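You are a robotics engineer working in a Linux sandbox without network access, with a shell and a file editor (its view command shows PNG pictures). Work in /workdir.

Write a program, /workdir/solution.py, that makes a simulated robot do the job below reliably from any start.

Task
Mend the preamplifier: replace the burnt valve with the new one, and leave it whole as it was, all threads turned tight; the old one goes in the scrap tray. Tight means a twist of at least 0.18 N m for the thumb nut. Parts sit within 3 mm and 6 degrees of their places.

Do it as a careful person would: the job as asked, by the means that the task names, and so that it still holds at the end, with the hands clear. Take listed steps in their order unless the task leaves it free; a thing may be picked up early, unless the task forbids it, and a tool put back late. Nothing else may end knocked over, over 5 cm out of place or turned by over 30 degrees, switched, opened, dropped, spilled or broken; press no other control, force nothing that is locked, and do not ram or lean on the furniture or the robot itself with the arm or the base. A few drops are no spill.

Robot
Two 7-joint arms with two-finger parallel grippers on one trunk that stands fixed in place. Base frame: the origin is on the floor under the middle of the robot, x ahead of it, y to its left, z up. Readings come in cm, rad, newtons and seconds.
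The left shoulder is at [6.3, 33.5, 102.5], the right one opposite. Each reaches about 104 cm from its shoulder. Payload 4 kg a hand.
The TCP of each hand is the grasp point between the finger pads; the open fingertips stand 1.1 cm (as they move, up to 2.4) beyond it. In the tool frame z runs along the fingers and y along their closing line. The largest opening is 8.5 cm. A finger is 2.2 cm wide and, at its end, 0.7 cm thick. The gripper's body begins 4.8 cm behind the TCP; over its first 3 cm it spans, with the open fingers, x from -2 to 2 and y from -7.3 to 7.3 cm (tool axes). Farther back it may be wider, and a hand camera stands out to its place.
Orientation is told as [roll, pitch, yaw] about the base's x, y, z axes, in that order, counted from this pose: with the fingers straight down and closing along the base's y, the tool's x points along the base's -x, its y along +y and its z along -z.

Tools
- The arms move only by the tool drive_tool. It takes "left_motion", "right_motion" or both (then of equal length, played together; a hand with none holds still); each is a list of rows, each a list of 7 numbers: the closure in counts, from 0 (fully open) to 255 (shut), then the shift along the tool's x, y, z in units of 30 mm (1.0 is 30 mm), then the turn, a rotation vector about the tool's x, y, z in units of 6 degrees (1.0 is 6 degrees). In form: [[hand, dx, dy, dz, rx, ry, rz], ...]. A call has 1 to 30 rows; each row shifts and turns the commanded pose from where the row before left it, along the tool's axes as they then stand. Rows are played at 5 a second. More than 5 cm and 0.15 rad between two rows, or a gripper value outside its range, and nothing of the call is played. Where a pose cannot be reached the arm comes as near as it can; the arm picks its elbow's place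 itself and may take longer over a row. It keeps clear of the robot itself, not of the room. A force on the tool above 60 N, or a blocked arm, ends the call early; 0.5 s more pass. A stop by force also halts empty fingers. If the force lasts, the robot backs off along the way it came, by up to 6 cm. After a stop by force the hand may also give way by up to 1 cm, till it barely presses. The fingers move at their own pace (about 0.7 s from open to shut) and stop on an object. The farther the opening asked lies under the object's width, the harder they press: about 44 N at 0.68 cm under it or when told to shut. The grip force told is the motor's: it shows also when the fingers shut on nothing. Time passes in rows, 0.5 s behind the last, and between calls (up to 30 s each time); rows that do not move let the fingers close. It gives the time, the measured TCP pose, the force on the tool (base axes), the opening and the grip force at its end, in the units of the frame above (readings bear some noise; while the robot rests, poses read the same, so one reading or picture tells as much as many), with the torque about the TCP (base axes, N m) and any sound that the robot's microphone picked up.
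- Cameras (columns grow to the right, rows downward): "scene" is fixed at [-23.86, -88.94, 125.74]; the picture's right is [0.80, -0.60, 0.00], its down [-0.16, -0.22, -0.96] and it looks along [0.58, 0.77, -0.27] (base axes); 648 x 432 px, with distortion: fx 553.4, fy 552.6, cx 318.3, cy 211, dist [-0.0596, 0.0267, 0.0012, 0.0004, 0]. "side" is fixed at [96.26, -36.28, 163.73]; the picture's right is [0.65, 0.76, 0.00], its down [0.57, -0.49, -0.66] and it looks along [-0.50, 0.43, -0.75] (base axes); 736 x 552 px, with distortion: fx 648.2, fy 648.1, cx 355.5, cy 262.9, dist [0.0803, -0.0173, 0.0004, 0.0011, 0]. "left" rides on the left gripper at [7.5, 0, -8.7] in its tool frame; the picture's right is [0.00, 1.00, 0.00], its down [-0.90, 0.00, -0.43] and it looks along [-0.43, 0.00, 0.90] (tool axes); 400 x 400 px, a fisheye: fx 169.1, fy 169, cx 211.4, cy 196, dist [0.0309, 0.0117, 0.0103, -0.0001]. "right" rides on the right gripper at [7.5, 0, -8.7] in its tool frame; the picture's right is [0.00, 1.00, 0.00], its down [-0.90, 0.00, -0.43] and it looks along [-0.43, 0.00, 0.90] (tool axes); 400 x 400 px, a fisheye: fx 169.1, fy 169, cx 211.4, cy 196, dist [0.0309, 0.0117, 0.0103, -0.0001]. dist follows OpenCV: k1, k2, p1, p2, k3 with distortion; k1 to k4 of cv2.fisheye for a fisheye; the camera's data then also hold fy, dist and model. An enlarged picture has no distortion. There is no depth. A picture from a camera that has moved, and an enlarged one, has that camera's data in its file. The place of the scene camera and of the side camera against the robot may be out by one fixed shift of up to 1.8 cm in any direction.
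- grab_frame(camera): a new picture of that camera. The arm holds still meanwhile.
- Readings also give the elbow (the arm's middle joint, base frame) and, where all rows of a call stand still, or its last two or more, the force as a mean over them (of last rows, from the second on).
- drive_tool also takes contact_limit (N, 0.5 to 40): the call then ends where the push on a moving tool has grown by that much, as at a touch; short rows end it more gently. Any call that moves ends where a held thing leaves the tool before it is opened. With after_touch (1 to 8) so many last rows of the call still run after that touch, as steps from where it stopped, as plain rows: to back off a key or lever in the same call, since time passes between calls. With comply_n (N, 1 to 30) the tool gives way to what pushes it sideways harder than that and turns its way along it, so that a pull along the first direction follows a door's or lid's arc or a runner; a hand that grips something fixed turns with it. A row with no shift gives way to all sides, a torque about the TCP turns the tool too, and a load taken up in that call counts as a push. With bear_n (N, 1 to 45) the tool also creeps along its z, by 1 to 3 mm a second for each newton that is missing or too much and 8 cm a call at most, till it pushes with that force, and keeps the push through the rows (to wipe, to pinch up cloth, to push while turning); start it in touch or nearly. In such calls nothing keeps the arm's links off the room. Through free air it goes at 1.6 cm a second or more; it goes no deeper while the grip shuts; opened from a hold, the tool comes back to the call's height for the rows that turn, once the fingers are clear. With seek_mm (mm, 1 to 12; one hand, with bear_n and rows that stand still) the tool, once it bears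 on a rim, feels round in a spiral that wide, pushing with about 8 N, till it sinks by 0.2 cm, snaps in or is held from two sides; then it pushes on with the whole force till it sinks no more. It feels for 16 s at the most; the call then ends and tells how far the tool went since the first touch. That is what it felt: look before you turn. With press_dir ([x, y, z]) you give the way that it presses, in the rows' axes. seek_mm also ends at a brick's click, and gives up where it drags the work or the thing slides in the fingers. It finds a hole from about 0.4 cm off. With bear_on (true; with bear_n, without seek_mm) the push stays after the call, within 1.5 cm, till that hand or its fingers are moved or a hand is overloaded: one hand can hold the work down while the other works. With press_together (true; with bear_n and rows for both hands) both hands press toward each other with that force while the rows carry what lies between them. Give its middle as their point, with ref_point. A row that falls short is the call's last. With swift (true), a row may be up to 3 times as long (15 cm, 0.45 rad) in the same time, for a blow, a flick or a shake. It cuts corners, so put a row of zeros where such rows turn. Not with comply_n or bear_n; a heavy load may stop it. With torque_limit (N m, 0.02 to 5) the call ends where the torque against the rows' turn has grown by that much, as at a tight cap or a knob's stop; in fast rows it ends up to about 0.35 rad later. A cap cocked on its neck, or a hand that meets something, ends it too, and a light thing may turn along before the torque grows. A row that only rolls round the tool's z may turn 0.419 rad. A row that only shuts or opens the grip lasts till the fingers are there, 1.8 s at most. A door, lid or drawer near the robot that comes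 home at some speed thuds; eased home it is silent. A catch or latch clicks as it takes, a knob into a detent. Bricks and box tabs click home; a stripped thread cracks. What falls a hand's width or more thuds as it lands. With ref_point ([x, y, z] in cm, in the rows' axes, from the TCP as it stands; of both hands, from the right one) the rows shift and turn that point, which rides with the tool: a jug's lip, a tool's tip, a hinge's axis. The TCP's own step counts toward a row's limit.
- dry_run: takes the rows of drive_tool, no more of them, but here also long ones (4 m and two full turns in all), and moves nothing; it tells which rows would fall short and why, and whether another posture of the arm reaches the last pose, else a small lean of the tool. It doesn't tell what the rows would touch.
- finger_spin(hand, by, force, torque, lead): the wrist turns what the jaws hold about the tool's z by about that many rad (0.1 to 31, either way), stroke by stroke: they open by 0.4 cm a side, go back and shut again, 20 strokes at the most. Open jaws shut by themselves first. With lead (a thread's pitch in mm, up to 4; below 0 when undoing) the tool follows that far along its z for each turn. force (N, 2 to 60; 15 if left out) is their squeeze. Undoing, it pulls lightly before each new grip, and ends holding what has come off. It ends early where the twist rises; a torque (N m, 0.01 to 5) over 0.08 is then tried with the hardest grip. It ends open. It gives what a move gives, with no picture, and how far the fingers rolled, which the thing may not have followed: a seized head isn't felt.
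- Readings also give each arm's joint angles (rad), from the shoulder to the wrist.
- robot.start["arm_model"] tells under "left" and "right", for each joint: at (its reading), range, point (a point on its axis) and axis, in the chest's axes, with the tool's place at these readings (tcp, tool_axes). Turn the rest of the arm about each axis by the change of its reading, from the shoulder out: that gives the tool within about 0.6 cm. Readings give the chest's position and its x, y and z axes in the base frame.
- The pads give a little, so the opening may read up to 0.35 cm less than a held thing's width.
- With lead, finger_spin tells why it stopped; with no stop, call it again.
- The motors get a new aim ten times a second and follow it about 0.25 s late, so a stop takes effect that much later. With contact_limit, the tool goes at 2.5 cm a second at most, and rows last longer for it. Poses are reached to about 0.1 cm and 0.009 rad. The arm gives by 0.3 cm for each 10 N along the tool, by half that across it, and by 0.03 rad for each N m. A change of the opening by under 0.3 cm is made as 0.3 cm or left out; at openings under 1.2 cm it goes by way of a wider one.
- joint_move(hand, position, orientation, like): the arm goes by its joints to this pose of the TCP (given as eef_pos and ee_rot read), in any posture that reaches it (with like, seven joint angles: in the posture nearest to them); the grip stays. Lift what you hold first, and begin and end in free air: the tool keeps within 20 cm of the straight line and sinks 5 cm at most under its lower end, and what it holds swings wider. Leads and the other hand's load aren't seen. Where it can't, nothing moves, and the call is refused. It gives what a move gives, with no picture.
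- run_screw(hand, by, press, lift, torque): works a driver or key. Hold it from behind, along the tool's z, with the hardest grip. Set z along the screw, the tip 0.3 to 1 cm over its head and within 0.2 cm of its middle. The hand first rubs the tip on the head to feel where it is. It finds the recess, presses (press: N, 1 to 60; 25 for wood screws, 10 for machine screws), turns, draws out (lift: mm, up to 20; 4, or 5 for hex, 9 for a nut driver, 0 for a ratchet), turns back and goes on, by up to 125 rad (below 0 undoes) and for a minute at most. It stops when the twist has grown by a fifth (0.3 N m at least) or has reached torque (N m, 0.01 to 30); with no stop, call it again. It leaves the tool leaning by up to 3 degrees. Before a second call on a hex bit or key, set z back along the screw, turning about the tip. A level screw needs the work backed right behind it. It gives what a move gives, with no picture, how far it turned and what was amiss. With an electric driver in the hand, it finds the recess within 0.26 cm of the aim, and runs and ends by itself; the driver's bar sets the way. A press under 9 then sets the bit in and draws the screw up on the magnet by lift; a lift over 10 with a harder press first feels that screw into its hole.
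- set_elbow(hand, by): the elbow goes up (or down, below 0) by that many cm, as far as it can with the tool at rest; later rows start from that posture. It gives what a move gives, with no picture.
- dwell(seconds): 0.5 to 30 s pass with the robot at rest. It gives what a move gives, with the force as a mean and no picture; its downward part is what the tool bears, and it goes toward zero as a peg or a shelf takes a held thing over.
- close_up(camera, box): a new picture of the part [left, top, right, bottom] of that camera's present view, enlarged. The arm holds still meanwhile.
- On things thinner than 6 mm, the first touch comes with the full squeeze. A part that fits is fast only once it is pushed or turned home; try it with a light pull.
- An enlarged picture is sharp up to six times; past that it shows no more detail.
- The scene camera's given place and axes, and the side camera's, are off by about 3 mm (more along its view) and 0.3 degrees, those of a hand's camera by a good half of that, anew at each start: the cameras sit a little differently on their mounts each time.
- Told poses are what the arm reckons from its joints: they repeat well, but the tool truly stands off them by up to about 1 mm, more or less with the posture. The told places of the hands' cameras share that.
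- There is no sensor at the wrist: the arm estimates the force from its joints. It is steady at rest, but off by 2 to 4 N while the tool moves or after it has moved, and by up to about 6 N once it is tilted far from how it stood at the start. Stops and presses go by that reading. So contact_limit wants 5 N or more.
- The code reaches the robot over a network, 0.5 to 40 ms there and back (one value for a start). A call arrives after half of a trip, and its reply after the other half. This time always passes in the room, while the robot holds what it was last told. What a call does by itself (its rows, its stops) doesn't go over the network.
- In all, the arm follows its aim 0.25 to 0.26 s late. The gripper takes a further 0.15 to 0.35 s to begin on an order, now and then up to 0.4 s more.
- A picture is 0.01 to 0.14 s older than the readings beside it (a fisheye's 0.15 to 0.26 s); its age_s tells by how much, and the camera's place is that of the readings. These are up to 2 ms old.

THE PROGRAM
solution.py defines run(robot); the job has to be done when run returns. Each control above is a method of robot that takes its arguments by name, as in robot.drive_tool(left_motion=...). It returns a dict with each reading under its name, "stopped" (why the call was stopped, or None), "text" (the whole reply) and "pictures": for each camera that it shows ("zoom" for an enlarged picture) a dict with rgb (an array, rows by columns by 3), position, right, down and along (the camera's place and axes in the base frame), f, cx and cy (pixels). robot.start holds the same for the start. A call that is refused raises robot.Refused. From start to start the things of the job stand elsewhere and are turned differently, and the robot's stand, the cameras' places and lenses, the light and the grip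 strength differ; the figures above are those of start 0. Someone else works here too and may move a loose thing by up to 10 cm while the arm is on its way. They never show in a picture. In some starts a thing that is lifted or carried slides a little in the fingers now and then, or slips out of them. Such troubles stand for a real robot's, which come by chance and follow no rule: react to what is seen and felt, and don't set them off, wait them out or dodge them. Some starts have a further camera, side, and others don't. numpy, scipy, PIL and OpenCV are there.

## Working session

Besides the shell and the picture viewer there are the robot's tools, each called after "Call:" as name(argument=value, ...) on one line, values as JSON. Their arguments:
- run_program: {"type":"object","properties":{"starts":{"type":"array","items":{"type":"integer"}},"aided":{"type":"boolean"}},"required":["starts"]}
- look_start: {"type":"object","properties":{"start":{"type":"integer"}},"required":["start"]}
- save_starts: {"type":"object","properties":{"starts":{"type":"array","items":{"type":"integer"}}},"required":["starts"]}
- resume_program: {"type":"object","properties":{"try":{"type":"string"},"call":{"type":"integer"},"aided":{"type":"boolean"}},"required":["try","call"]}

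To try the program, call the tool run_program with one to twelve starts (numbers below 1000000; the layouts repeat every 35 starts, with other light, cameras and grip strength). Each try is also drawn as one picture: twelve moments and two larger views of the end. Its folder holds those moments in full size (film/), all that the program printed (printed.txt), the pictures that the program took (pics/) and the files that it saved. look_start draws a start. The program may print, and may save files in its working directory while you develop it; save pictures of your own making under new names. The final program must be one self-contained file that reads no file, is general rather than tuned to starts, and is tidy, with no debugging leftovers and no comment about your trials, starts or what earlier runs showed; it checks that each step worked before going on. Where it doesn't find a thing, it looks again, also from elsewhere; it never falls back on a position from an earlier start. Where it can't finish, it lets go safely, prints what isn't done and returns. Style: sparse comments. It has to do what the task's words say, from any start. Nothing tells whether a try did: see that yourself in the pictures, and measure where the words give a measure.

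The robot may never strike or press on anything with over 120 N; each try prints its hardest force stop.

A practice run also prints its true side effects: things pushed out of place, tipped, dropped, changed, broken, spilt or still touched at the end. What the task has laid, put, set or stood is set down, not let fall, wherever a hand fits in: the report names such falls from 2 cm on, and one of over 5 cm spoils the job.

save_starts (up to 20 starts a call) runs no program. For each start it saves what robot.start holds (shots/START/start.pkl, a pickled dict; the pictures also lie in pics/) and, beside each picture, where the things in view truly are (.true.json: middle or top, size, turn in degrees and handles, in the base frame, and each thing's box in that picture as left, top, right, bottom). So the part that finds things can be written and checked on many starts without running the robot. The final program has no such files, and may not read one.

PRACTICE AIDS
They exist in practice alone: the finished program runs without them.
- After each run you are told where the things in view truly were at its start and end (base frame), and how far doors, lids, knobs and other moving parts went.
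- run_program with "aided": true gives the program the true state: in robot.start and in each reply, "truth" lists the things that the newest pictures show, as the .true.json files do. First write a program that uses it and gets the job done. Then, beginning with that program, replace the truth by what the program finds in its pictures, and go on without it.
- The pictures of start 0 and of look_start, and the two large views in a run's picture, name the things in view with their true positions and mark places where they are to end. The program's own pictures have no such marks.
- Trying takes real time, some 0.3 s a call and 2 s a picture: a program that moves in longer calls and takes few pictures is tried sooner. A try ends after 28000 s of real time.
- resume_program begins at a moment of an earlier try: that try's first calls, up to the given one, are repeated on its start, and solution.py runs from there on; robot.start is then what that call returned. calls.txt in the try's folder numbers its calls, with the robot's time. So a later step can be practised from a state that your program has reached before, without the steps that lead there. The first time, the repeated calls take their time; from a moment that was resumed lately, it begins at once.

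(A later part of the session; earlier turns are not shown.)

```bash
cd /workdir && wc -l src/*.py && cat src/50_bench.py
```

```text
   96 src/10_base.py
   86 src/20_view.py
  122 src/30_shapes.py
  115 src/35_fit.py
  180 src/40_arm.py
   26 src/45_board.py
  484 src/50_bench.py
  416 src/60_job.py
 1525 total


class Part:
    """A loose part. `rise` is the TCP's height over its top in the grip, `home` its place in the amplifier,
    `spots` are places for it on the mat, and `tilts` the angles at which it can come to rest."""
    tipped = staticmethod(pitched)

    def __init__(self, name, outline, size, rise=0.0, home=None, spots=(), tilts=(0,)):
        self.name, self.outline, self.size, self.rise = name, outline, size, rise
        self.home, self.spots, self.tilts = home, spots, tilts
        self.round, self.thin = size[0] == size[1], size[2] < 2
        self.corners = block((-size[0] / 2, size[0] / 2), (-size[1] / 2, size[1] / 2), (-size[2], 0))
        self.seated, self.pose, self.in_hand = home is not None, None, None
        self.cramped, self.failed_grips = False, []

    @property
    def lying(self):
        return self.pose[2, 2] < 0.9

    @property
    def girth(self):
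        return self.size[1]

    @property
    def opening(self):
        return min(self.girth + (0.9 if self.cramped else 1.8 if self.girth < 5 else 3), FULL_OPENING)

    def resting(self, point, heading, tilt=0.0):
        T = yawed(heading) @ self.tipped(tilt)
        corners = apply(T, self.corners)
        return pose(point - (*corners.mean(0)[:2], corners[:, 2].min())) @ T

    def clamped(self, in_hand):
        """How the part sits in the hand once the pads have squared and centred it."""
        if not self.round:
            face = in_hand[:3, abs(in_hand[1, :3]).argmax()]
            in_hand = pose(R=turn(np.cross(face, (0, np.sign(face[1]), 0)))) @ in_hand
        return shift(y=-apply(in_hand, (0, 0, -self.size[2] / 2))[1]) @ in_hand

    def sightings(self, view, T, reach, spin, count=4):
        """Where a picture shows the part near T and at T's height: poses, shares and lines of sight."""
        frame = level(T)
        outline, span = moved(self.outline, inv(frame) @ T), np.array([reach, reach, 0, 0, 0, spin])
        for found, share in matches(view, outline, frame, span, span + (0, 0, 0.4, 0, 0, 0), count):
            ray = (found[:3, 3] - view.eye) / (found[2, 3] - view.eye[2])
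            yield shift(*ray * (T - found)[2, 3]) @ found @ inv(frame) @ T, share, ray


class Nut(Part):
    def __init__(self, side, x, spots):
        super().__init__(f'{side} nut', nut_outline, (2.6, 2.6, 1.6), 0.7, shift(x, 0, NUT_TOP), spots,
                         (0, 0.75, np.pi / 2, np.pi))
        self.corners = np.vstack([block((-r, r), (-r, r), [z]) for r, z in ((1.25, 0), (1.25, -1.1), (0.68, -1.6))])

    @staticmethod
    def freed(view, T, reach):
        """A fit that may also tilt the nut."""
        slack = np.array([0.5, 0.5, 0.8, 0.2, 0.2, 0.2])
        found, share = refine([view], moved(nut_outline, pose(R=T[:3, :3])), pose(T[:3, 3]), slack, reach, np.zeros(6))
        return found @ pose(R=T[:3, :3]), share

    def pose_at(self, view, spot):
        """How a nut lies at a spot, if there is one: at one of its tilts, or else caught on something."""
        def support(fit):
            return fit[1] * np.sqrt(len(nut_outline(apply(inv(fit[0]), view.eye))))

        def summit(T):
            return 0.8 * (T[2, 2] - 1) * UP

        def brassy(T):
            rgb, _ = view.colours(plane(pose(apply(T, -0.55 * UP)), *[np.linspace(-0.8, 0.8, 15)] * 2))
            return np.percentile((rgb[..., 1] + 20) / (rgb[..., 2] + 20), 75) > 1.28

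        fits = [next(self.sightings(view, self.resting(spot, 0, tilt), 2.0, np.pi * (0 < tilt < np.pi), 8))[:2]
                for tilt in self.tilts]
        T, share = max(fits, key=support)
        if share > 0.82:
            return T
        attitudes = [yawed(heading) @ pitched(tilt) for tilt in np.linspace(0, np.pi, 8)
                     for heading in np.linspace(0, 2 * np.pi, int(1 + 12 * np.sin(tilt)), endpoint=False)]
        for T, _ in strongest(fits, 2):
            fits += [self.freed(view, pose(apply(T, summit(T))) @ R @ pose(-summit(R)), 12.0) for R in attitudes]
        fits = [self.freed(view, T, 6.0) for T, _ in strongest(fits, 12)]
        return max((fit for fit in fits if fit[1] > 0.8 and brassy(fit[0])), key=support, default=[None])[0]


class Bar(Part):
    """The clamp bar counts as lying when it stands on its long edge. Let go at one of its tilts, it falls flat."""
    tipped = staticmethod(rolled)

    def __init__(self):
        super().__init__('clamp bar', bar_outline, (19, 3.4, 0.8), 1.35, shift(z=BAR_TOP),
                         ((-24, 5.8), (-24, 7.6), (-24, 9.2), (-24, -5)), (np.pi / 2 - 0.4, np.pi / 2 + 0.4))

    @property
    def lying(self):
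        return self.pose[2, 1] > abs(self.pose[2, 2])

    @property
    def girth(self):
        return self.size[2 if self.lying else 1]

    def fit(self, views, guesses):
        """The bar's pose in several pictures, and its share, from guesses at its axis.

        Lying flat or on edge is likelier than any other roll."""
        def best(axis, rolls, shifts, loose):
            slack = np.array([2, 1, 1, loose, 0.1, 0.1])
            return max((refine(views, bar_outline, axis @ rolled(roll) @ shift(x, 0, 0.4), slack, 6.0, np.zeros(6))
                        for roll in np.radians(rolls) for x in shifts), key=lambda fit: fit[1])

        found = []
        rough = [best(axis, (0, 45, 90, 135), shifts, 0.3) for axis, shifts in guesses]
        for T, _ in strongest(rough, 5):
            x, y, z = T[:3, 0]
            axis = pose(apply(T, -0.4 * UP)) @ yawed(np.arctan2(y, x)) @ pitched(-np.arcsin(z))
            for rolls, loose, doubt in (((0, 90), 0.01, 0), (range(20, 180, 20), 0.15, 0.02)):
                T, share = best(axis, rolls, [0], loose)
                found.append((self.likeliest(T), share - doubt))
        return strongest(found, 1)[0]

    def likeliest(self, T):
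        """Of the four poses that look like T, the one that faces up and runs the way the bar did."""
        flips = np.eye(4), rolled(np.pi), pitched(np.pi), yawed(np.pi)
        alike = [T @ shift(z=-0.4) @ flip @ shift(z=0.4) for flip in flips]
        return max(alike, key=lambda T: T[2, 1] + T[2, 2] + T[:3, 0] @ self.pose[:3, 0])


class Bench:
    """What stands where, and the looking that keeps this up to date."""

    def __init__(self, robot):
        readings = dict(robot.start)
        self.arms = [Arm(robot, readings, side) for side in ('left', 'right')]
        self.arm = self.amp = self.board = self.burnt = self.missing = None
        self.turns, self.searched = itertools.cycle((-1.0, 1.0, 0.0)), []
        left, right = ((-19.5, 1.2), (-28.5, 1.2)), ((17, -4.5), (25, 7.5), (31, 7.5))
        self.nuts = [Nut('left', -STUD_X, left + right), Nut('right', STUD_X, right + left)]
        self.cage = Part('cage', cage_outline, (21, 5.6, 8.95), -1.6, shift(z=CAGE_TOP), ((-24, -4.8), (-24, 7)))
        self.bar = Bar()
        *self.valves, self.new = [Part('valve', valve_outline, (2.8, 2.8, 7.8), -1.6, home, tilts=(0, np.pi / 2))
                                  for home in [shift(x, 0, VALVE_TOP) for x in SOCKET_X] + [None]]
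        self.new.name = 'new valve'
        self.tray = Part('tray', tray_outline, (11.5, 8.5, 3.0))
        self.parts = [*self.nuts, self.cage, self.bar, *self.valves, self.new, self.tray]

    def place_amplifier(self, T):
        self.amp = T
        for part in self.parts:
            if part.seated:
                part.pose = T @ part.home

    def stud(self, nut):
        return self.amp @ shift(nut.home[0, 3], 0, STUD_TOP)

    def amplifier_outline(self):
        boxes = [((-10.3, 5, 4), (-2.2, 9.4, 9.2)), ((1.6, 5.5, 4), (4.4, 8.3, 9)), ((6.1, 5.5, 4), (8.9, 8.3, 9)),
                 ((-8.8, -1.5, 4), (8.8, 1.5, VALVE_TOP))]
        pieces = [moved(nut_outline, nut.home) if nut.seated else moved(stud_outline, inv(self.amp) @ self.stud(nut))
                  for nut in self.nuts]
        covers = [part for part in (self.cage, self.bar) if part.seated][:1]
        boxes += [apply(cover.home, cover.corners)[[0, -1]] + ((-0.2,), (0.2,)) for cover in covers]
        pieces += [moved(part.outline, part.home) for part in covers or (*self.valves, self.new) if part.seated]
        return joined(behind(chassis_outline, boxes), *pieces)

    def obstacles(self, but, behind=0):
        """Upright boxes, each as the pose of its top and its half sizes; beside the board, room is left for others."""
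        boxes = [(self.amp @ shift(x, y, z), half) for x, y, z, *half in (
            (0, 2.5, DECK_TOP, 12, 7.5), (5.25, -5.6, 3, 3.2, 0.7), (-6.25, 7.2, 9.3, 4.1, 2.2),
            (5.25, 6.9, 9, 3.7, 1.5), (-STUD_X, 0, STUD_TOP, 0.6, 0.6), (STUD_X, 0, STUD_TOP, 0.6, 0.6))]
        boxes += [(self.board @ shift(x, y, z), half) for x, y, z, *half in (
            (17.5, 6.4, 1.4, 2, 2), (0, 33.5 + behind, 7, 80, 20), (-59, 12, 30, 20, 20))]
        boxes += [(self.tray.pose @ shift(s * x, s * y), half)
                  for x, y, *half in ((5.6, 0, 0.15, 4.25), (0, 4.1, 5.75, 0.15)) for s in (-1, 1)]
        for part in self.parts:
            if part not in (but, self.tray):
                corners = apply(inv(level(part.pose)) @ part.pose, part.corners)
                low, high = corners.min(0), corners.max(0)
                boxes.append((level(part.pose) @ shift(*(low + high)[:2] / 2, high[2]), (high - low)[:2] / 2))
        return np.array([inv(T) for T, _ in boxes]), np.array([(*half, 0) for _, half in boxes])

    @staticmethod
    def beyond(points, obstacles):
        """How far each point lies outside each box, along the box's axes."""
        frames, halves = obstacles
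        local = points.reshape(-1, 3) @ frames[:, :3, :3].transpose(0, 2, 1) + frames[:, None, :3, 3]
        local[..., :2] = abs(local[..., :2])
        return local - halves[:, None]

    def clearance(self, points, obstacles):
        return self.beyond(points, obstacles).max(2).min()

    def floor(self, points):
        """Height of the board, or of the table beside it, under the points."""
        outside = abs(apply(inv(self.board @ shift(y=BOARD_Y)), points)[..., :2]) > (34, 10)
        return self.amp[2, 3] - 0.9 * outside.any(-1)

    def grounded(self, points, obstacles):
        """The points, moved up or down onto whatever is there."""
        beyond = self.beyond(points * (1, 1, 0), obstacles)
        tops = np.where(beyond[..., :2].max(2) < 0, -beyond[..., 2], self.floor(points).ravel()).max(0)
        return points * (1, 1, 0) + tops.reshape(*points.shape[:-1], 1) * UP

    def raised(self, T, part=None, grip=None):
        """T, lifted till the hand and its load pass over everything on the board."""
        points = hand_points(3.0)
        part = part or (self.arm and self.arm.load)
        if part:
            points = np.vstack([points, apply(part.in_hand if grip is None else inv(grip), part.corners)])
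        tops = [apply(cover.pose, cover.corners)[:, 2].max() for cover in (self.cage, self.bar) if cover is not part]
        return lifted(T, max(0, max(self.amp[2, 3] + NUT_TOP, *tops) + 1.6 - apply(T, points)[:, 2].min()))

    def rise(self):
        self.arm.go(self.raised(self.arm.pose))

    def overhead(self, T):
        return self.arm.within_reach(lifted(T, self.amp[2, 3] + 37 - T[2, 3]))

    @staticmethod
    def rest_pose(arm):
        place = arm.shoulder + (44, 6 * np.sign(arm.shoulder[1]), 13)
        return pose(place) @ hand(-np.sign(arm.shoulder[1]))

    def retire(self):
        if self.arm:
            self.rise()
            self.arm.go(self.overhead(self.arm.pose), leeway=4)
            self.arm.swing(self.rest_pose(self.arm))
            self.arm = None

    def travel(self, arm, T):
        """Take a hand to T by way of the free air over the board."""
        if arm is not self.arm:
            self.retire()
            self.arm = arm
            arm.go(self.overhead(T), leeway=4)
        if np.hypot(*(T - arm.pose)[:2, 3]) > 1.5 or gap(T, arm.pose)[1] > 0.12:
            self.rise()
            arm.go(self.raised(T))
        (arm.go if self.raised(T)[2, 3] < T[2, 3] + 0.5 else arm.ease)(T)

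    def nearest_arm(self, point):
        return min(self.arms, key=lambda arm: (not arm.calibrated, np.linalg.norm(point - arm.shoulder)))

    @staticmethod
    def viewpoint(arm, point, height, turned=0.0, lean=0.0):
        return arm.within_reach(pose(point + UP * height) @ hand(arm.outward(point) + turned, lean))

    def camera_over(self, arm, T, point):
        """Take a hand, turned like T, to where its camera is over a point, but not past the board's left end."""
        T = self.raised(T)
        T = shift(*(point - (T @ arm.mount)[:3, 3])[:2]) @ T
        T = shift(*self.amp[:3, 0] * max(0, -30 - (inv(self.amp) @ T)[0, 3])) @ T
        self.travel(arm, arm.within_reach(T, 72))

    def find_amplifier(self):
        """Find the board in whole pictures, then the amplifier from near by."""
        views = [arm.look() for arm in self.arms] + [self.arms[0].look('scene')]
        for arm in self.arms:
            arm.swing(self.rest_pose(arm))
        self.arm = None
        for guess in board_guesses(views):
            self.place_amplifier(guess)
            arm = self.nearest_arm(guess[:3, 3])
            self.travel(arm, self.viewpoint(arm, guess[:3, 3], 29, np.sign(-arm.shoulder[1])))
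            if self.fit_amplifier((3, 3, 2, 0, 0, 0.1)):
                return
        raise Trouble('the amplifier was not found')

    def fit_amplifier(self, span):
        outline = self.amplifier_outline()
        T, share = matches(self.arm.close_up(outline, self.amp, span[0]), outline, self.amp, span)[0]
        if share > 0.55:
            self.place_amplifier(T)
        return share > 0.55

    def sight_amplifier(self):
        return self.fit_amplifier((1, 1, 0.01, 0, 0, 0.03)) or self.fit_amplifier((11, 11, 0.01, 0, 0, 0.5))

    def calibrate(self, arm):
        """Work out how the hand's camera sits on its mount, from the nuts as seen from several sides."""
        seen = []
        for turned, lean, height in ((-2.1, 0, 22), (-0.7, 0.35, 22), (0, 0, 27), (0.7, -0.35, 22), (2.1, 0, 22)):
            self.travel(arm, self.viewpoint(arm, self.amp[:3, 3], height, turned, lean))
            for k, nut in enumerate(self.nuts):
                view = arm.close_up(nut_outline, nut.pose)
                T, share, _ = next(nut.sightings(view, nut.pose, 0.9, 0))
                if share > 0.5:
                    seen.append((view.picture, k, view.project(T[:3, 3])))

        def misses(x):
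            places = x[6:].reshape(2, 3)
            angles = [(View(picture, x[:6]).project(places[k]) - pixel) / picture['f'] for picture, k, pixel in seen]
            way = places[1] - places[0]
            return np.r_[np.ravel(angles) / 0.0015, x[:3] / 0.15, x[3:6] / 0.0025,
                         (np.linalg.norm(way) - 2 * STUD_X) / 0.02, way[2] / 0.02]

        guess = np.concatenate([np.zeros(6)] + [nut.pose[:3, 3] for nut in self.nuts])
        fit = least_squares(misses, guess, loss='soft_l1', x_scale='jac')
        left, right = fit.x[6:].reshape(2, 3)
        if len(seen) < 6 or np.median(abs(fit.fun)) > 1.5:
            raise Trouble('the nuts were not seen well')
        arm.error, arm.calibrated = fit.x[:6], True
        self.place_amplifier(pose((left + right) / 2 - NUT_TOP * UP) @ yawed(np.arctan2(*(right - left)[1::-1])))

    def survey(self):
        if not (self.arm and self.fit_amplifier((3, 3, 2, 0, 0, 0.1))):
            self.find_amplifier()
        middle = self.amp[:3, 3]
        for arm in sorted(self.arms, key=lambda arm: arm is not self.arm):
            if not arm.calibrated and np.hypot(*(middle - arm.shoulder)[:2]) < 84:
                self.calibrate(arm)
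        self.board = self.amp
        self.new.pose, self.tray.pose = self.board @ shift(17.5, 6.4, 7.9), self.board @ shift(27.2, -1.6, 3.0)

    def sight(self, part, reach=1.0, need=0.55):
        """Look for a part near its last place; gives the line of sight if it is there."""
        view = self.arm.close_up(part.outline, part.pose, reach + 0.3)
        spin = 0 if part.round and abs(part.pose[2, 2]) > 0.9 else reach / (2 if part.thin and part.round else 10)
        T, share, ray = next(part.sightings(view, part.pose, reach, spin))
        if share > need:
            part.pose = T
            return ray
        return None

    def locate(self, arm, part, grip):
        """Look at a part from straight above and on the hand's way to it; tells whether it is near its last place."""
        before, sights = part.pose, []
        tool = before @ grip
        self.camera_over(arm, tool if tool[2, 2] < -0.9 else self.viewpoint(arm, before[:3, 3], 5), before[:3, 3])
        arm.jaws(part.opening)
        while (ray := self.sight(part)) is not None:
            if gap(before, part.pose)[0] > 0.9:
                return False
            sights.append((part.pose[:3, 3], ray))
            if len(sights) == 2:
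                (first, steep), (second, slant) = sights
                climb = (first - second) @ (slant - steep) / (np.sum((slant - steep) ** 2) + 0.01)
                part.pose = shift(*climb * slant[:2], climb * (abs(climb) > 0.2)) @ part.pose
                return abs(climb) < 0.7
            self.travel(arm, lifted(part.pose @ grip, max(3.4 - part.rise, 2.5)))
        self.hunt(part)
        return False

    def spots_near(self, nut, middle):
        """Places round a point where something of a nut's size stands out, the likeliest first."""
        x = apply(inv(self.board), middle)[0]
        points = plane(self.board, x + np.arange(-20, 20, 0.25), np.arange(-16, 16, 0.25))
        points = self.grounded(points, self.obstacles(nut))
        rgb, visible = self.arm.look().colours(points + UP)
        score = spottiness(rgb, 9) * visible / (1 + (np.linalg.norm((points - middle)[..., :2], axis=2) / 10) ** 2)
        for other in {*self.nuts, self.new} - {nut}:
            score *= np.linalg.norm((points - other.pose[:3, 3])[..., :2], axis=2) > 2
        peaks = (score == maximum_filter(score, 15)) & (score > 0.05)
        return points[peaks][np.argsort(-score[peaks])]

    def nut_sightings(self, nut, middle):
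        """Poses of a nut near a point, from close looks at whatever stands out there."""
        fresh = [spot for spot in self.spots_near(nut, middle)
                 if all(np.hypot(*(spot - old)[:2]) > 1.5 for old in self.searched)]
        for spot in fresh[:3]:
            self.searched.append(spot)
            self.camera_over(self.arm, self.viewpoint(self.arm, spot, 5), spot)
            T = nut.pose_at(self.arm.close_up(nut_outline, nut.resting(spot, 0), 2.0), spot)
            if T is not None:
                yield T

    def views_round(self, middle):
        """Pictures of a point from three sides."""
        for angle in yaw_of(self.arm.pose) + np.radians((0, 120, 240)):
            T = self.viewpoint(self.arm, middle * (1, 1, 0), self.amp[2, 3] + 25)
            self.camera_over(self.arm, T, middle + 11 * yawed(angle)[:3, 0])
            yield self.arm.look()

    def cage_sightings(self, cage, middle):
        """Poses of the cage near a point, at whatever height and slant it has come to rest."""
        views, guesses = list(self.views_round(middle)), []
        for view, height in itertools.product(views, (0, 3, 6, 9, BAR_TOP)):
            T = cage.resting(middle * (1, 1, 0) + (self.amp[2, 3] + height) * UP, yaw_of(self.board))
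            guesses += cage.sightings(view, T, 13, np.pi / 2)
        slack = np.array([2, 2, 2, 0.3, 0.2, 0.1])
        fits = [refine(views, cage_outline, T @ pitched(tilt), slack, 8.0, np.zeros(6))
                for T, _, _ in strongest(guesses, 30) for tilt in (0, 0.25, -0.25, 0.5, -0.5)]
        fits = [refine(views, cage_outline, T, slack, 5.0, np.zeros(6)) for T, _ in strongest(fits, 5)]
        return [T @ yawed(np.pi * (T[:3, 0] @ self.amp[:3, 0] < 0)) for T, share in strongest(fits, 1) if share > 0.6]

    def bar_sightings(self, bar, middle):
        """Poses of the bar near a point, however it lies."""
        arm, views = self.arm, list(self.views_round(middle))
        xs = apply(inv(self.board), middle)[0] + np.arange(-20, 20, 0.6)
        points = np.vstack([plane(self.board, xs, np.arange(-14, 26, 0.6), z) for z in np.arange(-0.6, 16, 0.6)])
        guesses = [(axis, (-3, -1.5, 0, 1.5, 3)) for axis in orange_lines(views, points, bar.size[0])]
        for view, tilt in itertools.product(views, (0, np.pi / 2)):
            T = bar.resting(middle * (1, 1, 0) + self.amp[2, 3] * UP, yaw_of(self.board), tilt)
            guesses += [(level(T @ shift(z=-0.4)), [0]) for T, _, _ in bar.sightings(view, T, 13, np.pi / 2, 6)]
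        T, share = bar.fit(views, guesses)
        if share > 0.6:
            aside = 6 * T[2, 1] * np.sign(T[:2, 2] @ (arm.shoulder - T[:3, 3])[:2])
            self.camera_over(arm, self.viewpoint(arm, T[:3, 3], 12), T[:3, 3] + aside * T[:3, 2])
            T, share, _ = next(bar.sightings(arm.close_up(bar_outline, T), T, 1.0, 0.1))
            if share > 0.78:
                yield T

    def wide_sightings(self, part, middle):
        """Poses at which a valve's or the tray's outline fits round a point, the best first."""
        view = self.arm.close_up(part.outline, shift(*middle[:2], self.amp[2, 3] + part.size[2]), 13)
        on_deck, found = part.round and np.hypot(*(middle - self.amp[:3, 3])[:2]) < 18, []
        for height, tilt in itertools.product((0, DECK_TOP)[:1 + on_deck], part.tilts):
            T = part.resting(middle * (1, 1, 0) + UP * (self.amp[2, 3] + height), yaw_of(part.pose), tilt)
            for spin in (np.pi * (tilt > 0),) if part.round else (0.2, np.pi / 2):
                found += part.sightings(view, T, 13, spin, 8)
        return [T for T, share, _ in strongest(found, 8) if share > 0.5]

    def hunt(self, part):
        """Search for a part round its last place, from several sides, and then all along the board."""
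        if part.seated:
            self.camera_over(self.arm, self.viewpoint(self.arm, self.amp[:3, 3], 20), self.amp[:3, 3])
            if self.sight_amplifier() and part.round and self.sight(part) is not None:
                return
        last, self.searched = part.pose, []
        finders = {self.cage: self.cage_sightings, self.bar: self.bar_sightings}
        finder = self.nut_sightings if part in self.nuts else finders.get(part, self.wide_sightings)
        spots = [last[:3, 3]] * 2 + [apply(self.board, (x, -2, 0)) for x in (-28, -14, 0, 14, 28, 44)]
        for spot, turned in zip(spots, self.turns):
            arm = self.arm if self.arm.load else self.nearest_arm(spot)
            self.camera_over(arm, self.viewpoint(arm, spot * (1, 1, 0), self.amp[2, 3] + 20, turned), spot)
            for T in finder(part, spot):
                part.pose = T
                taken = part.round and self.clearance(apply(T, part.corners.mean(0)), self.obstacles(part)) < -0.4
                if not taken and self.sight(part, need=0.78 if part is self.cage else 0.65) is not None:
                    part.seated = False
                    return
            part.pose = last
        raise Trouble(f'the {part.name} was not found')

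    def sight_load(self):
        """Measure how the load sits in the fingers, which may have let it slide."""
        arm, part = self.arm, self.arm.load
        view = arm.close_up(moved(part.outline, part.in_hand), arm.pose, 0.8, of_load=True)
        span, slack = (1, 0.15, 1, 0, 0.2, 0), (0.08, 0.12, 0.4, 0.004, 0.08, 0.004)
        for _ in range(6):
            T, share = matches(view, moved(part.outline, part.in_hand), arm.pose, span, slack)[0]
            if share < 0.45:
                return
            part.in_hand = inv(arm.pose) @ T @ part.in_hand
            if gap(T, arm.pose)[0] < 0.25:
                return

    def sight_target(self, outline, T):
        """The exact place of a stud or a socket."""
        view = self.arm.close_up(outline, T, 0.5)
        found, share = matches(view, outline, T, (0.2, 0.2, 0, 0, 0, 0), (0.15, 0.15, 0.01, 0, 0, 0))[0]
        return found if share > 0.5 else T

    def find_burnt_valve(self):
        """The burnt valve's top is milky; a sound one's is a mirror and full of contrast."""
        arm = self.nearest_arm(self.amp[:3, 3])
        for turned in (1.0, -1.0, 0.0):
            self.travel(arm, self.viewpoint(arm, self.amp[:3, 3], 21, turned * np.sign(-arm.shoulder[1])))
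            if not self.sight_amplifier():
                continue
            view = arm.close_up(lambda eye: rectangle(12, 3, VALVE_TOP), self.amp)
            contrasts = []
            for valve in self.valves:
                disc = plane(valve.pose, *[np.linspace(-0.7, 0.7, 25)] * 2, -1.2)
                low, high = np.percentile(view.colours(disc)[0].sum(-1) + 10, (15, 85))
                contrasts.append(np.log(high / low))
            first, second, _ = np.argsort(contrasts)
            if contrasts[first] < 0.65 * contrasts[second]:
                self.burnt = self.valves[first]
                self.burnt.name, self.burnt.outline, self.new.home = 'burnt valve', burnt_outline, self.burnt.home
                return
        raise Trouble('no valve looks burnt')

    def sight_tray(self, T):
        self.camera_over(self.arm, T, self.tray.pose[:3, 3])
        if self.sight(self.tray, 2.0) is None:
            self.hunt(self.tray)

    def tray_is_filled(self):
        self.sight_tray(self.viewpoint(self.arm, self.tray.pose[:3, 3], 15))
        view = self.arm.close_up(tray_outline, self.tray.pose)
        rgb, visible = view.colours(plane(self.tray.pose, np.linspace(-4.5, 4.5, 40), np.linspace(-3, 3, 30), -1.5))
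        return redness(rgb)[visible].mean() < 0.85
```

```bash
cd /workdir && cat src/60_job.py
```

```text
class Job(Bench):
    def nut_grips(self, nut, T):
        """Grips on the head of a nut at T, however it lies, with the fingertips down to the ground."""
        axis, head = T[:3, 2], apply(T, (0, 0, -0.55))
        height = head[2] - apply(T, nut.corners)[:, 2].min()
        heading = yaw_of(self.amp) if abs(axis[2]) > 0.9 else np.arctan2(axis[1], axis[0])
        ways = [(0, height), (0, 0.4), (0.4, 0.6), (-0.4, 0.6), (0.7, 0.15), (-0.7, 0.15), (0.87, 0.15)]
        for angle, (lean, depth) in itertools.product(HEADINGS, ways[:1] if nut.seated else ways):
            aside = lean and max(1.1 * abs(np.sin(lean)) + depth * np.cos(lean) + 0.12 - height, 0) / np.sin(lean)
            tool = hand(0, lean) @ shift(aside, 0, depth - finger_length(2.5))
            frame = pose(head) @ yawed(heading + angle)
            doubt = abs(lean) or 0.3 * (depth < height)
            if axis[2] > 0.9:
                yield frame @ shift(z=0.55), shift(z=-0.55) @ tool, 15 * doubt
            elif axis[2] > -0.9:
                yield T, inv(T) @ frame @ tool, doubt + 15 * (abs(np.sin(angle)) > 0.1)
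            else:
                for flip in (pitched(np.pi), pitched(np.pi) @ yawed(np.pi)):
                    yield frame @ flip @ shift(z=0.55), inv(flip @ shift(z=0.55)) @ tool, doubt

    def can_be_raised(self, nut, T, obstacles):
        """Whether a hand can take a nut that lies at T, leaning the way that is needed to turn it further up."""
        return any(self.cost(arm, nut, start, grip, obstacles) < np.inf
                   for start, grip, extra in self.nut_grips(nut, T) for arm in self.arms
                   if arm.calibrated and extra < 2 and np.arccos(-grip[2, 2]) < 0.78 * np.arccos(T[2, 2]))

    def grips(self, part):
        """Ways to hold a part: its pose, the tool's pose in its frame, and a cost."""
        if part in self.nuts:
            yield from self.nut_grips(part, part.pose)
        elif part is self.bar:
            top = shift(0, 0.9, -0.4) @ rolled(-np.pi / 2) if part.lying else np.eye(4)
            offsets, rolls = (0, 3, -3, 6.5, -6.5, 8.5, -8.5), (0, 0.1, -0.1, 0.3, -0.3, 0.45, -0.45)
            for x, roll, lean, angle in itertools.product(offsets, rolls, LEANS, (0, np.pi)):
                rise = part.rise + 1.1 * abs(np.sin(lean)) - 2.3 * (1 - np.cos(lean))
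                grip = top @ rolled(roll) @ shift(x, 0, rise) @ hand(angle, lean)
                yield part.pose, grip, 15 * abs(lean) + 30 * abs(roll) + 2 * abs(x)
        elif part.lying:
            for angle, lean in itertools.product((0, np.pi), (0, 0.4, -0.4, 0.7, -0.7, 0.85, -0.85)):
                tool = pose(apply(part.pose, (0, 0, -2.6)) + 1.1 * UP) @ hand(yaw_of(part.pose) + angle, lean)
                yield part.pose, inv(part.pose) @ tool, abs(lean)
        elif part.round:
            for lean, angle in itertools.product(LEANS, HEADINGS):
                start = pose(part.pose[:3, 3]) @ yawed(yaw_of(self.amp) + angle)
                yield start, shift(z=part.rise) @ hand(0, lean), 15 * abs(lean)
        else:
            for lean, angle in itertools.product(LEANS, (0, np.pi)):
                yield part.pose, shift(z=part.rise) @ hand(angle, lean), 15 * abs(lean)

    def cost(self, arm, part, T, grip, obstacles):
        tool = T @ grip
        strain = arm.strain(tool)
        if strain == np.inf:
            return strain
        points = apply(lifted(tool, 0.3 * part.thin * (1 + part.cramped)), hand_points(part.opening))
        hand_height, part_height = ((p[:, 2] - self.floor(p)).min() for p in (points, apply(T, part.corners)))
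        room = self.clearance(points, obstacles)
        if room < 0.1 or hand_height < min(part_height, 0):
            return np.inf
        return strain + arm.strain(self.raised(tool, part, grip)) + 3 * max(1.2 - room, 0)

    def best_place(self, arm, part, start, grip, places):
        obstacles = self.obstacles(part)
        best = np.inf, None
        for T, cost in sorted(places(start), key=lambda place: place[1]):
            if cost < best[0]:
                best = min(best, (cost + self.cost(arm, part, T, grip, obstacles), T), key=lambda option: option[0])
        return best

    def best_grip(self, part, places, obstacles):
        options, best = [], (np.inf,)
        for start, grip, extra in self.grips(part):
            extra += 12 * sum(all(np.less(gap(start @ grip, T), (2, 0.45))) for T in part.failed_grips)
            options += [(extra + (arm is not self.arm) + self.cost(arm, part, start, grip, obstacles), arm, start, grip)
                        for arm in self.arms if arm.calibrated]
        for cost, arm, start, grip in sorted(options, key=lambda option: option[0]):
            if cost < best[0]:
                cost += self.best_place(arm, part, start, inv(part.clamped(inv(grip))), places)[0]
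                best = min(best, (cost, arm, start, grip), key=lambda option: option[0])
        return best[1:]

    def plan(self, part, places):
        """The arm and the grip that serve best both where the part is and where it is to go.

        If there is no room, the fingers open less, and at last they may feel their way in behind the board."""
        for part.cramped, behind in ((False, 0), (True, 0), (True, 3), (True, 7), (True, 20)):
            if best := self.best_grip(part, places, self.obstacles(part, behind)):
                return best
        self.missing = part
        raise Trouble(f'no hand can get at the {part.name}')

    def parking(self, part):
        """Free places on the mat. A thin part that cannot be righted at one go is laid down there part of the way."""
        obstacles, found = self.obstacles(part), []
        tilts = part.tilts if part.thin and part.lying else (0,)
        for rank, spot in enumerate(part.spots):
            T = self.board @ shift(*spot)
            if self.clearance(plane(T, *(np.linspace(-s / 2, s / 2, 15) for s in part.size[:2])), obstacles) > 0.5:
                for angle, tilt in itertools.product(HEADINGS if part.round else (0,), tilts):
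                    place = part.resting(T[:3, 3], yaw_of(T) + angle, tilt)
                    dead_end = part.round and tilt > 0 and not self.can_be_raised(part, place, obstacles)
                    found.append((place, 2 * rank + 30 * tilt * part.round + 20 * dead_end))
        return lambda start: found

    def homing(self, part):
        def places(start):
            home = self.amp @ part.home
            if part in self.nuts:
                return [(home @ yawed(angle), 0) for angle in HEADINGS]
            if part.round:
                return [(pose(home[:3, 3]) @ yawed(yaw_of(start) + angle), 6 * (angle > 0)) for angle in HEADINGS]
            return [(home, 0)]
        return places

    def scrapping(self, start):
        """Poses of a valve that lies on the tray's floor, or leans far over with its pins on it."""
        floor = self.tray.pose @ shift(z=-2.6)
        feet = (3.9, 1.5, np.pi / 2), (3.3, 0.6, 0.87), (3.3, 0.55, 0.75), (3.3, 0.45, 0.6), (3.3, 0.35, 0.45)
        return [(floor @ yawed(angle) @ shift(x, 0, z) @ pitched(-lean) @ shift(z=7.8),
                 20 * max(0.87 - lean, 0) + 2 * abs(np.sin(angle)))
                for x, z, lean in feet for angle in np.add.outer((0, np.pi), (0, 0.3, -0.3, 0.6, -0.6)).flat]

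    def reach_for(self, part, places, lift=0.0):
        """Put open fingers round a part, looking at it on the way and feeling for the ground beside a thin one."""
        for _ in range(5):
            arm, part.pose, grip = self.plan(part, places)
            if self.locate(arm, part, grip):
                T = lifted(part.pose @ grip, lift)
                arm.go(at_height(T, arm.pose))
                part.failed_grips += [T] * (not part.seated)
                if part.thin and not part.seated:
                    arm.ease(lifted(T, 0.7))
                    if arm.feel(lifted(T, -0.5)):
                        T = lifted(at_height(T, arm.pose), 0.3)
                    arm.go(T)
                else:
                    arm.ease(T)
                arm.settle(T)
                return arm
        raise Trouble(f'the {part.name} is not where it was')

    @staticmethod
    def grasp(arm, part):
        arm.jaws(0)
        if not (1.0 if part.round and part.lying else part.girth - 0.45) < arm.width < part.girth + 0.3:
            raise Trouble(f'the fingers missed the {part.name}')
        part.in_hand = part.clamped(inv(arm.pose) @ part.pose)
        arm.load, part.seated, part.failed_grips = part, False, []

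    def take(self, part, places):
        if not (self.arm and self.arm.load):
            self.grasp(self.reach_for(part, places), part)
            self.arm.go(lifted(self.arm.pose, 3.0), step=0.4)
        self.rise()

    def bring(self, part, places):
        """Carry the load over the best of its places, and give that place."""
        arm = self.arm
        cost, goal = self.best_place(arm, part, arm.pose @ part.in_hand, inv(part.in_hand), places)
        if cost == np.inf:
            raise Trouble(f'there is no place for the {part.name}')
        self.travel(arm, self.raised(goal @ inv(part.in_hand)))
        self.sight_load()
        return goal

    def height_over(self, goal):
        return (self.arm.pose @ self.arm.load.in_hand - goal)[2, 3]

    def hover(self, goal, height):
        """Hold the load exactly that high over its goal."""
        arm = self.arm
        self.travel(arm, lifted(goal @ inv(arm.load.in_hand), height))
        self.sight_load()
        T = lifted(goal @ inv(arm.load.in_hand), height)
        arm.go(T)
        arm.settle(T)

    def touch_down(self, goal, leeway):
        """Lower the load till it bears; tells whether it came within `leeway` of its goal."""
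        for _ in range(2):
            self.arm.feel(lifted(self.arm.pose, -0.7 - self.height_over(goal)))
            if self.height_over(goal) > leeway:
                self.sight_load()
            if self.height_over(goal) <= leeway:
                return True
        return False

    def let_go(self):
        arm, part = self.arm, self.arm.load
        part.pose, arm.load = arm.pose @ part.in_hand, None
        arm.jaws(part.opening)

    def set_down(self, part, places):
        goal, turned_over = self.bring(part, places), part.lying
        self.hover(goal, 1.5)
        if not self.touch_down(goal, 0.5):
            part.spots = part.spots[1:] + part.spots[:1]
            raise Trouble(f'something lies under the {part.name}')
        self.let_go()
        part.pose = goal
        if part is self.bar and part.lying:
            self.arm.jaws(6.5)
        self.rise()
        if turned_over or self.sight(part) is None:
            self.hunt(part)

    def insert(self, part, goal, entry, leeway):
        """Lower the load into its place from `entry` above it, and feel for the hole if it meets a rim."""
        for _ in range(2):
            self.hover(goal, entry)
            if self.touch_down(goal, leeway):
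                return
            self.arm.press(8, seek_mm=4)
            if self.touch_down(goal, leeway):
                return
            self.arm.go(lifted(self.arm.pose, entry - self.height_over(goal)))
        raise Trouble(f'the {part.name} does not go into its place')

    def look_past_load(self, goal, aside):
        """Look at the amplifier with the load held beside its place, or else on the other side of it."""
        for way in (1, -1.3):
            self.camera_over(self.arm, goal @ inv(self.arm.load.in_hand), goal[:3, 3] + way * aside)
            if self.sight_amplifier():
                return
        raise Trouble('the amplifier is not in sight')

    def sits_well(self, part):
        part.seated, part.pose = True, self.amp @ part.home
        arm, part.pose, grip = self.plan(part, self.homing(part))
        found = self.locate(arm, part, grip)
        x, y, z = (part.pose - self.amp @ part.home)[:3, 3]
        return found and max(np.hypot(x, y), z) < 0.35

    def undone(self, nut):
        """How far a nut has come up its thread."""
        return nut.pose[2, 3] - self.amp[2, 3] - NUT_TOP

    def spin(self, nut, way, **options):
        """One bout of strokes on a nut that is on its stud; gives why it stopped and how far the fingers rolled."""
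        if way > 0:
            arm = self.reach_for(nut, self.homing(nut), 0.4)
        else:
            arm = self.reach_for(nut, self.parking(nut), max(0.4 - self.undone(nut), 0))
        if not nut.seated:
            raise Trouble(f'the {nut.name} is off its stud')
        reply = arm.call('finger_spin', hand=arm.side, by=31 * way, lead=way * 10 * PITCH, **options)
        height, angle = self.undone(nut), reply.get('fingers rolled', 0)
        nut.pose = lifted(nut.pose, np.clip(height - PITCH * angle / (2 * np.pi), 0, THREAD) - height)
        return reply['stopped'] or '', angle

    def unscrew(self, nut):
        """Undo a nut till a light pull takes it off. Once it is loose, a rising twist hints at the thread's end."""
        stopped = ''
        for _ in range(10):
            loose = self.undone(nut) > 0.05 and not stopped
            stopped, _ = self.spin(nut, -1, force=25, **({'torque': 0.07} if loose else {}))
            if stopped or self.undone(nut) > THREAD - 0.1:
                on_stud, nut.pose = nut.pose, lifted(nut.pose, 0.45 * ('come off' in stopped))
                self.grasp(self.arm, nut)
                if not self.arm.feel(lifted(self.arm.pose, 1.2), 0.1, 8.0):
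                    return
                self.arm.load, nut.seated, nut.pose = None, True, on_stud
            self.arm.jaws(nut.opening)
        raise Trouble(f'the {nut.name} does not come off')

    def put_aside(self, part):
        if part in self.nuts and part.seated:
            self.unscrew(part)
        for _ in range(6):
            self.take(part, self.parking(part))
            self.set_down(part, self.parking(part))
            if not part.lying:
                return
        raise Trouble(f'the {part.name} does not stand upright')

    def scrap_valve(self):
        valve = self.burnt
        if valve.seated or self.arm.load or not self.tray_is_filled():
            self.take(valve, self.scrapping)
            arm = self.arm
            self.sight_tray(arm.pose)
            goal, tray = self.bring(valve, self.scrapping), self.tray.pose
            self.hover(goal, 3.5)
            if self.sight(self.tray, need=0.35) is None or gap(tray, self.tray.pose)[0] > 0.6:
                raise Trouble('the tray is not where it was')
            if not self.touch_down(goal, 0.8):
                raise Trouble('the burnt valve does not reach the floor of the tray')
            self.let_go()
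            arm.go(arm.pose @ shift(z=-4), step=1.0)
            valve.pose = self.tray.pose @ shift(3.9, 0, -1.1) @ pitched(np.pi / 2)
            if not self.tray_is_filled():
                raise Trouble('the burnt valve is not in the tray')

    def plug_valve(self):
        valve, places = self.new, self.homing(self.new)
        self.take(valve, places)
        arm = self.arm
        goal = self.bring(valve, places)
        self.look_past_load(goal, 1.5 * goal[:3, 0])
        socket = self.sight_target(socket_outline, self.amp @ valve.home @ shift(z=SOCKET_TOP - VALVE_TOP))
        goal = pose(socket[:3, 3] + UP * (VALVE_TOP - SOCKET_TOP), goal[:3, :3])
        self.insert(valve, goal, 2.0, 0.75)
        if 'snap' not in str(arm.press(28).get('heard')) and not arm.feel(lifted(arm.pose, 1.5), limit=8.0):
            raise Trouble('the new valve is not fast in its socket')
        self.let_go()
        if not self.sits_well(valve):
            raise Trouble('the new valve does not sit in its socket')

    def refit(self, part):
        if part.lying or self.arm.load:
            self.put_aside(part)
        places = self.homing(part)
        self.take(part, places)
        self.look_past_load(self.amp @ part.home, (7 if part is self.bar else -9) * self.amp[:3, 1])
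        left, right = (self.sight_target(stud_outline, self.stud(nut))[:3, 3] for nut in self.nuts)
        self.place_amplifier(shift(*(left + right)[:2] / 2, self.amp[2, 3]) @ yawed(np.arctan2(*(right - left)[1::-1])))
        self.insert(part, self.bring(part, places), STUD_TOP - part.home[2, 3] + 1.4, 0.4)
        self.let_go()
        if not self.sits_well(part):
            raise Trouble(f'the {part.name} does not sit in its place')

    def start_nut(self, nut):
        if nut.lying or self.arm.load:
            self.put_aside(nut)
        places = self.homing(nut)
        self.take(nut, places)
        goal = self.bring(nut, places)
        self.look_past_load(goal, 1.5 * goal[:3, 0])
        stud = self.sight_target(stud_outline, self.stud(nut))
        goal = pose(stud[:3, 3] + UP * (NUT_TOP + THREAD - STUD_TOP), goal[:3, :3])
        self.insert(nut, goal, 1.6, 0.4)
        self.let_go()
        nut.seated, nut.pose = True, goal

    def fasten(self, nut):
        """Screw a nut down till bout after bout ends at the torque, and it is seen to sit on the cage."""
        if not nut.seated:
            self.start_nut(nut)
        stops = 0
        for _ in range(12):
            stopped, angle = self.spin(nut, 1, force=20, torque=TIGHT)
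            stops = stops + 1 if 'twist' in stopped or 'too hard' in stopped else 0
            self.arm.jaws(nut.opening)
            if stops >= (2 if angle < 1 else 3) and self.sits_well(nut):
                return
        self.unscrew(nut)
        raise Trouble(f'the {nut.name} does not screw down')

    def recover(self):
        """Take stock after a trouble: open empty fingers, rise, and find a load that fell."""
        arm = self.arm
        if not arm:
            return
        arm.call('dwell', seconds=1.0)
        if arm.lost_load:
            part = self.missing = arm.load
            self.let_go()
            spot, home = self.grounded(part.pose[:3, 3], self.obstacles(part)), self.amp @ part.home
            part.seated = part.round and np.hypot(*(spot - home[:3, 3])[:2]) < 1.5
            part.pose = home if part.seated else part.resting(spot, yaw_of(part.pose))
        elif not arm.load:
            arm.jaws(min(max(arm.width + 1, 4.6), FULL_OPENING))
        self.rise()
        if self.missing and not (self.missing is self.burnt and self.tray_is_filled()):
            self.hunt(self.missing)
            if gap(self.missing.pose, self.tray.pose)[0] < 11:
                self.sight_tray(self.arm.pose)
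        self.missing = None

    def persist(self, step, *arguments):
        for attempt in range(8):
            try:
                if attempt:
                    self.recover()
                step(*arguments)
                return True
            except Trouble as trouble:
                print(f'Trouble: {trouble}.')
        return False

    def stand_down(self):
        """Put down what is still held, on the mat, and take the hands away."""
        self.missing = None
        if self.arm and self.arm.load:
            arm, part = self.arm, self.arm.load
            start = arm.pose @ part.in_hand
            spot = self.board @ shift(*(part.spots[0] if part.spots else (17.5, 6.4)), part.size[2])
            self.travel(arm, self.raised(pose(spot[:3, 3], start[:3, :3]) @ inv(part.in_hand)))
            self.touch_down(spot, 0.5)
            self.let_go()
        self.retire()

    def steps(self):
        yield 'find the amplifier', self.survey
        for part in (*self.nuts, self.cage, self.bar):
            yield f'take off the {part.name}', self.put_aside, part
        yield 'find the burnt valve', self.find_burnt_valve
        yield 'put the burnt valve in the tray', self.scrap_valve
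        yield 'plug in the new valve', self.plug_valve
        for part in (self.bar, self.cage):
            yield f'put back the {part.name}', self.refit, part
        for nut in self.nuts:
            yield f'screw on the {nut.name}', self.fasten, nut


def run(robot):
    job = Job(robot)
    steps = list(job.steps())
    while steps and job.persist(*steps[0][1:]):
        print(f'Done: {steps.pop(0)[0]}.')
    if steps:
        print('Not done:', '; '.join(step[0] for step in steps))
    if not job.persist(job.stand_down):
        print('Not done: take the hands away.')
```

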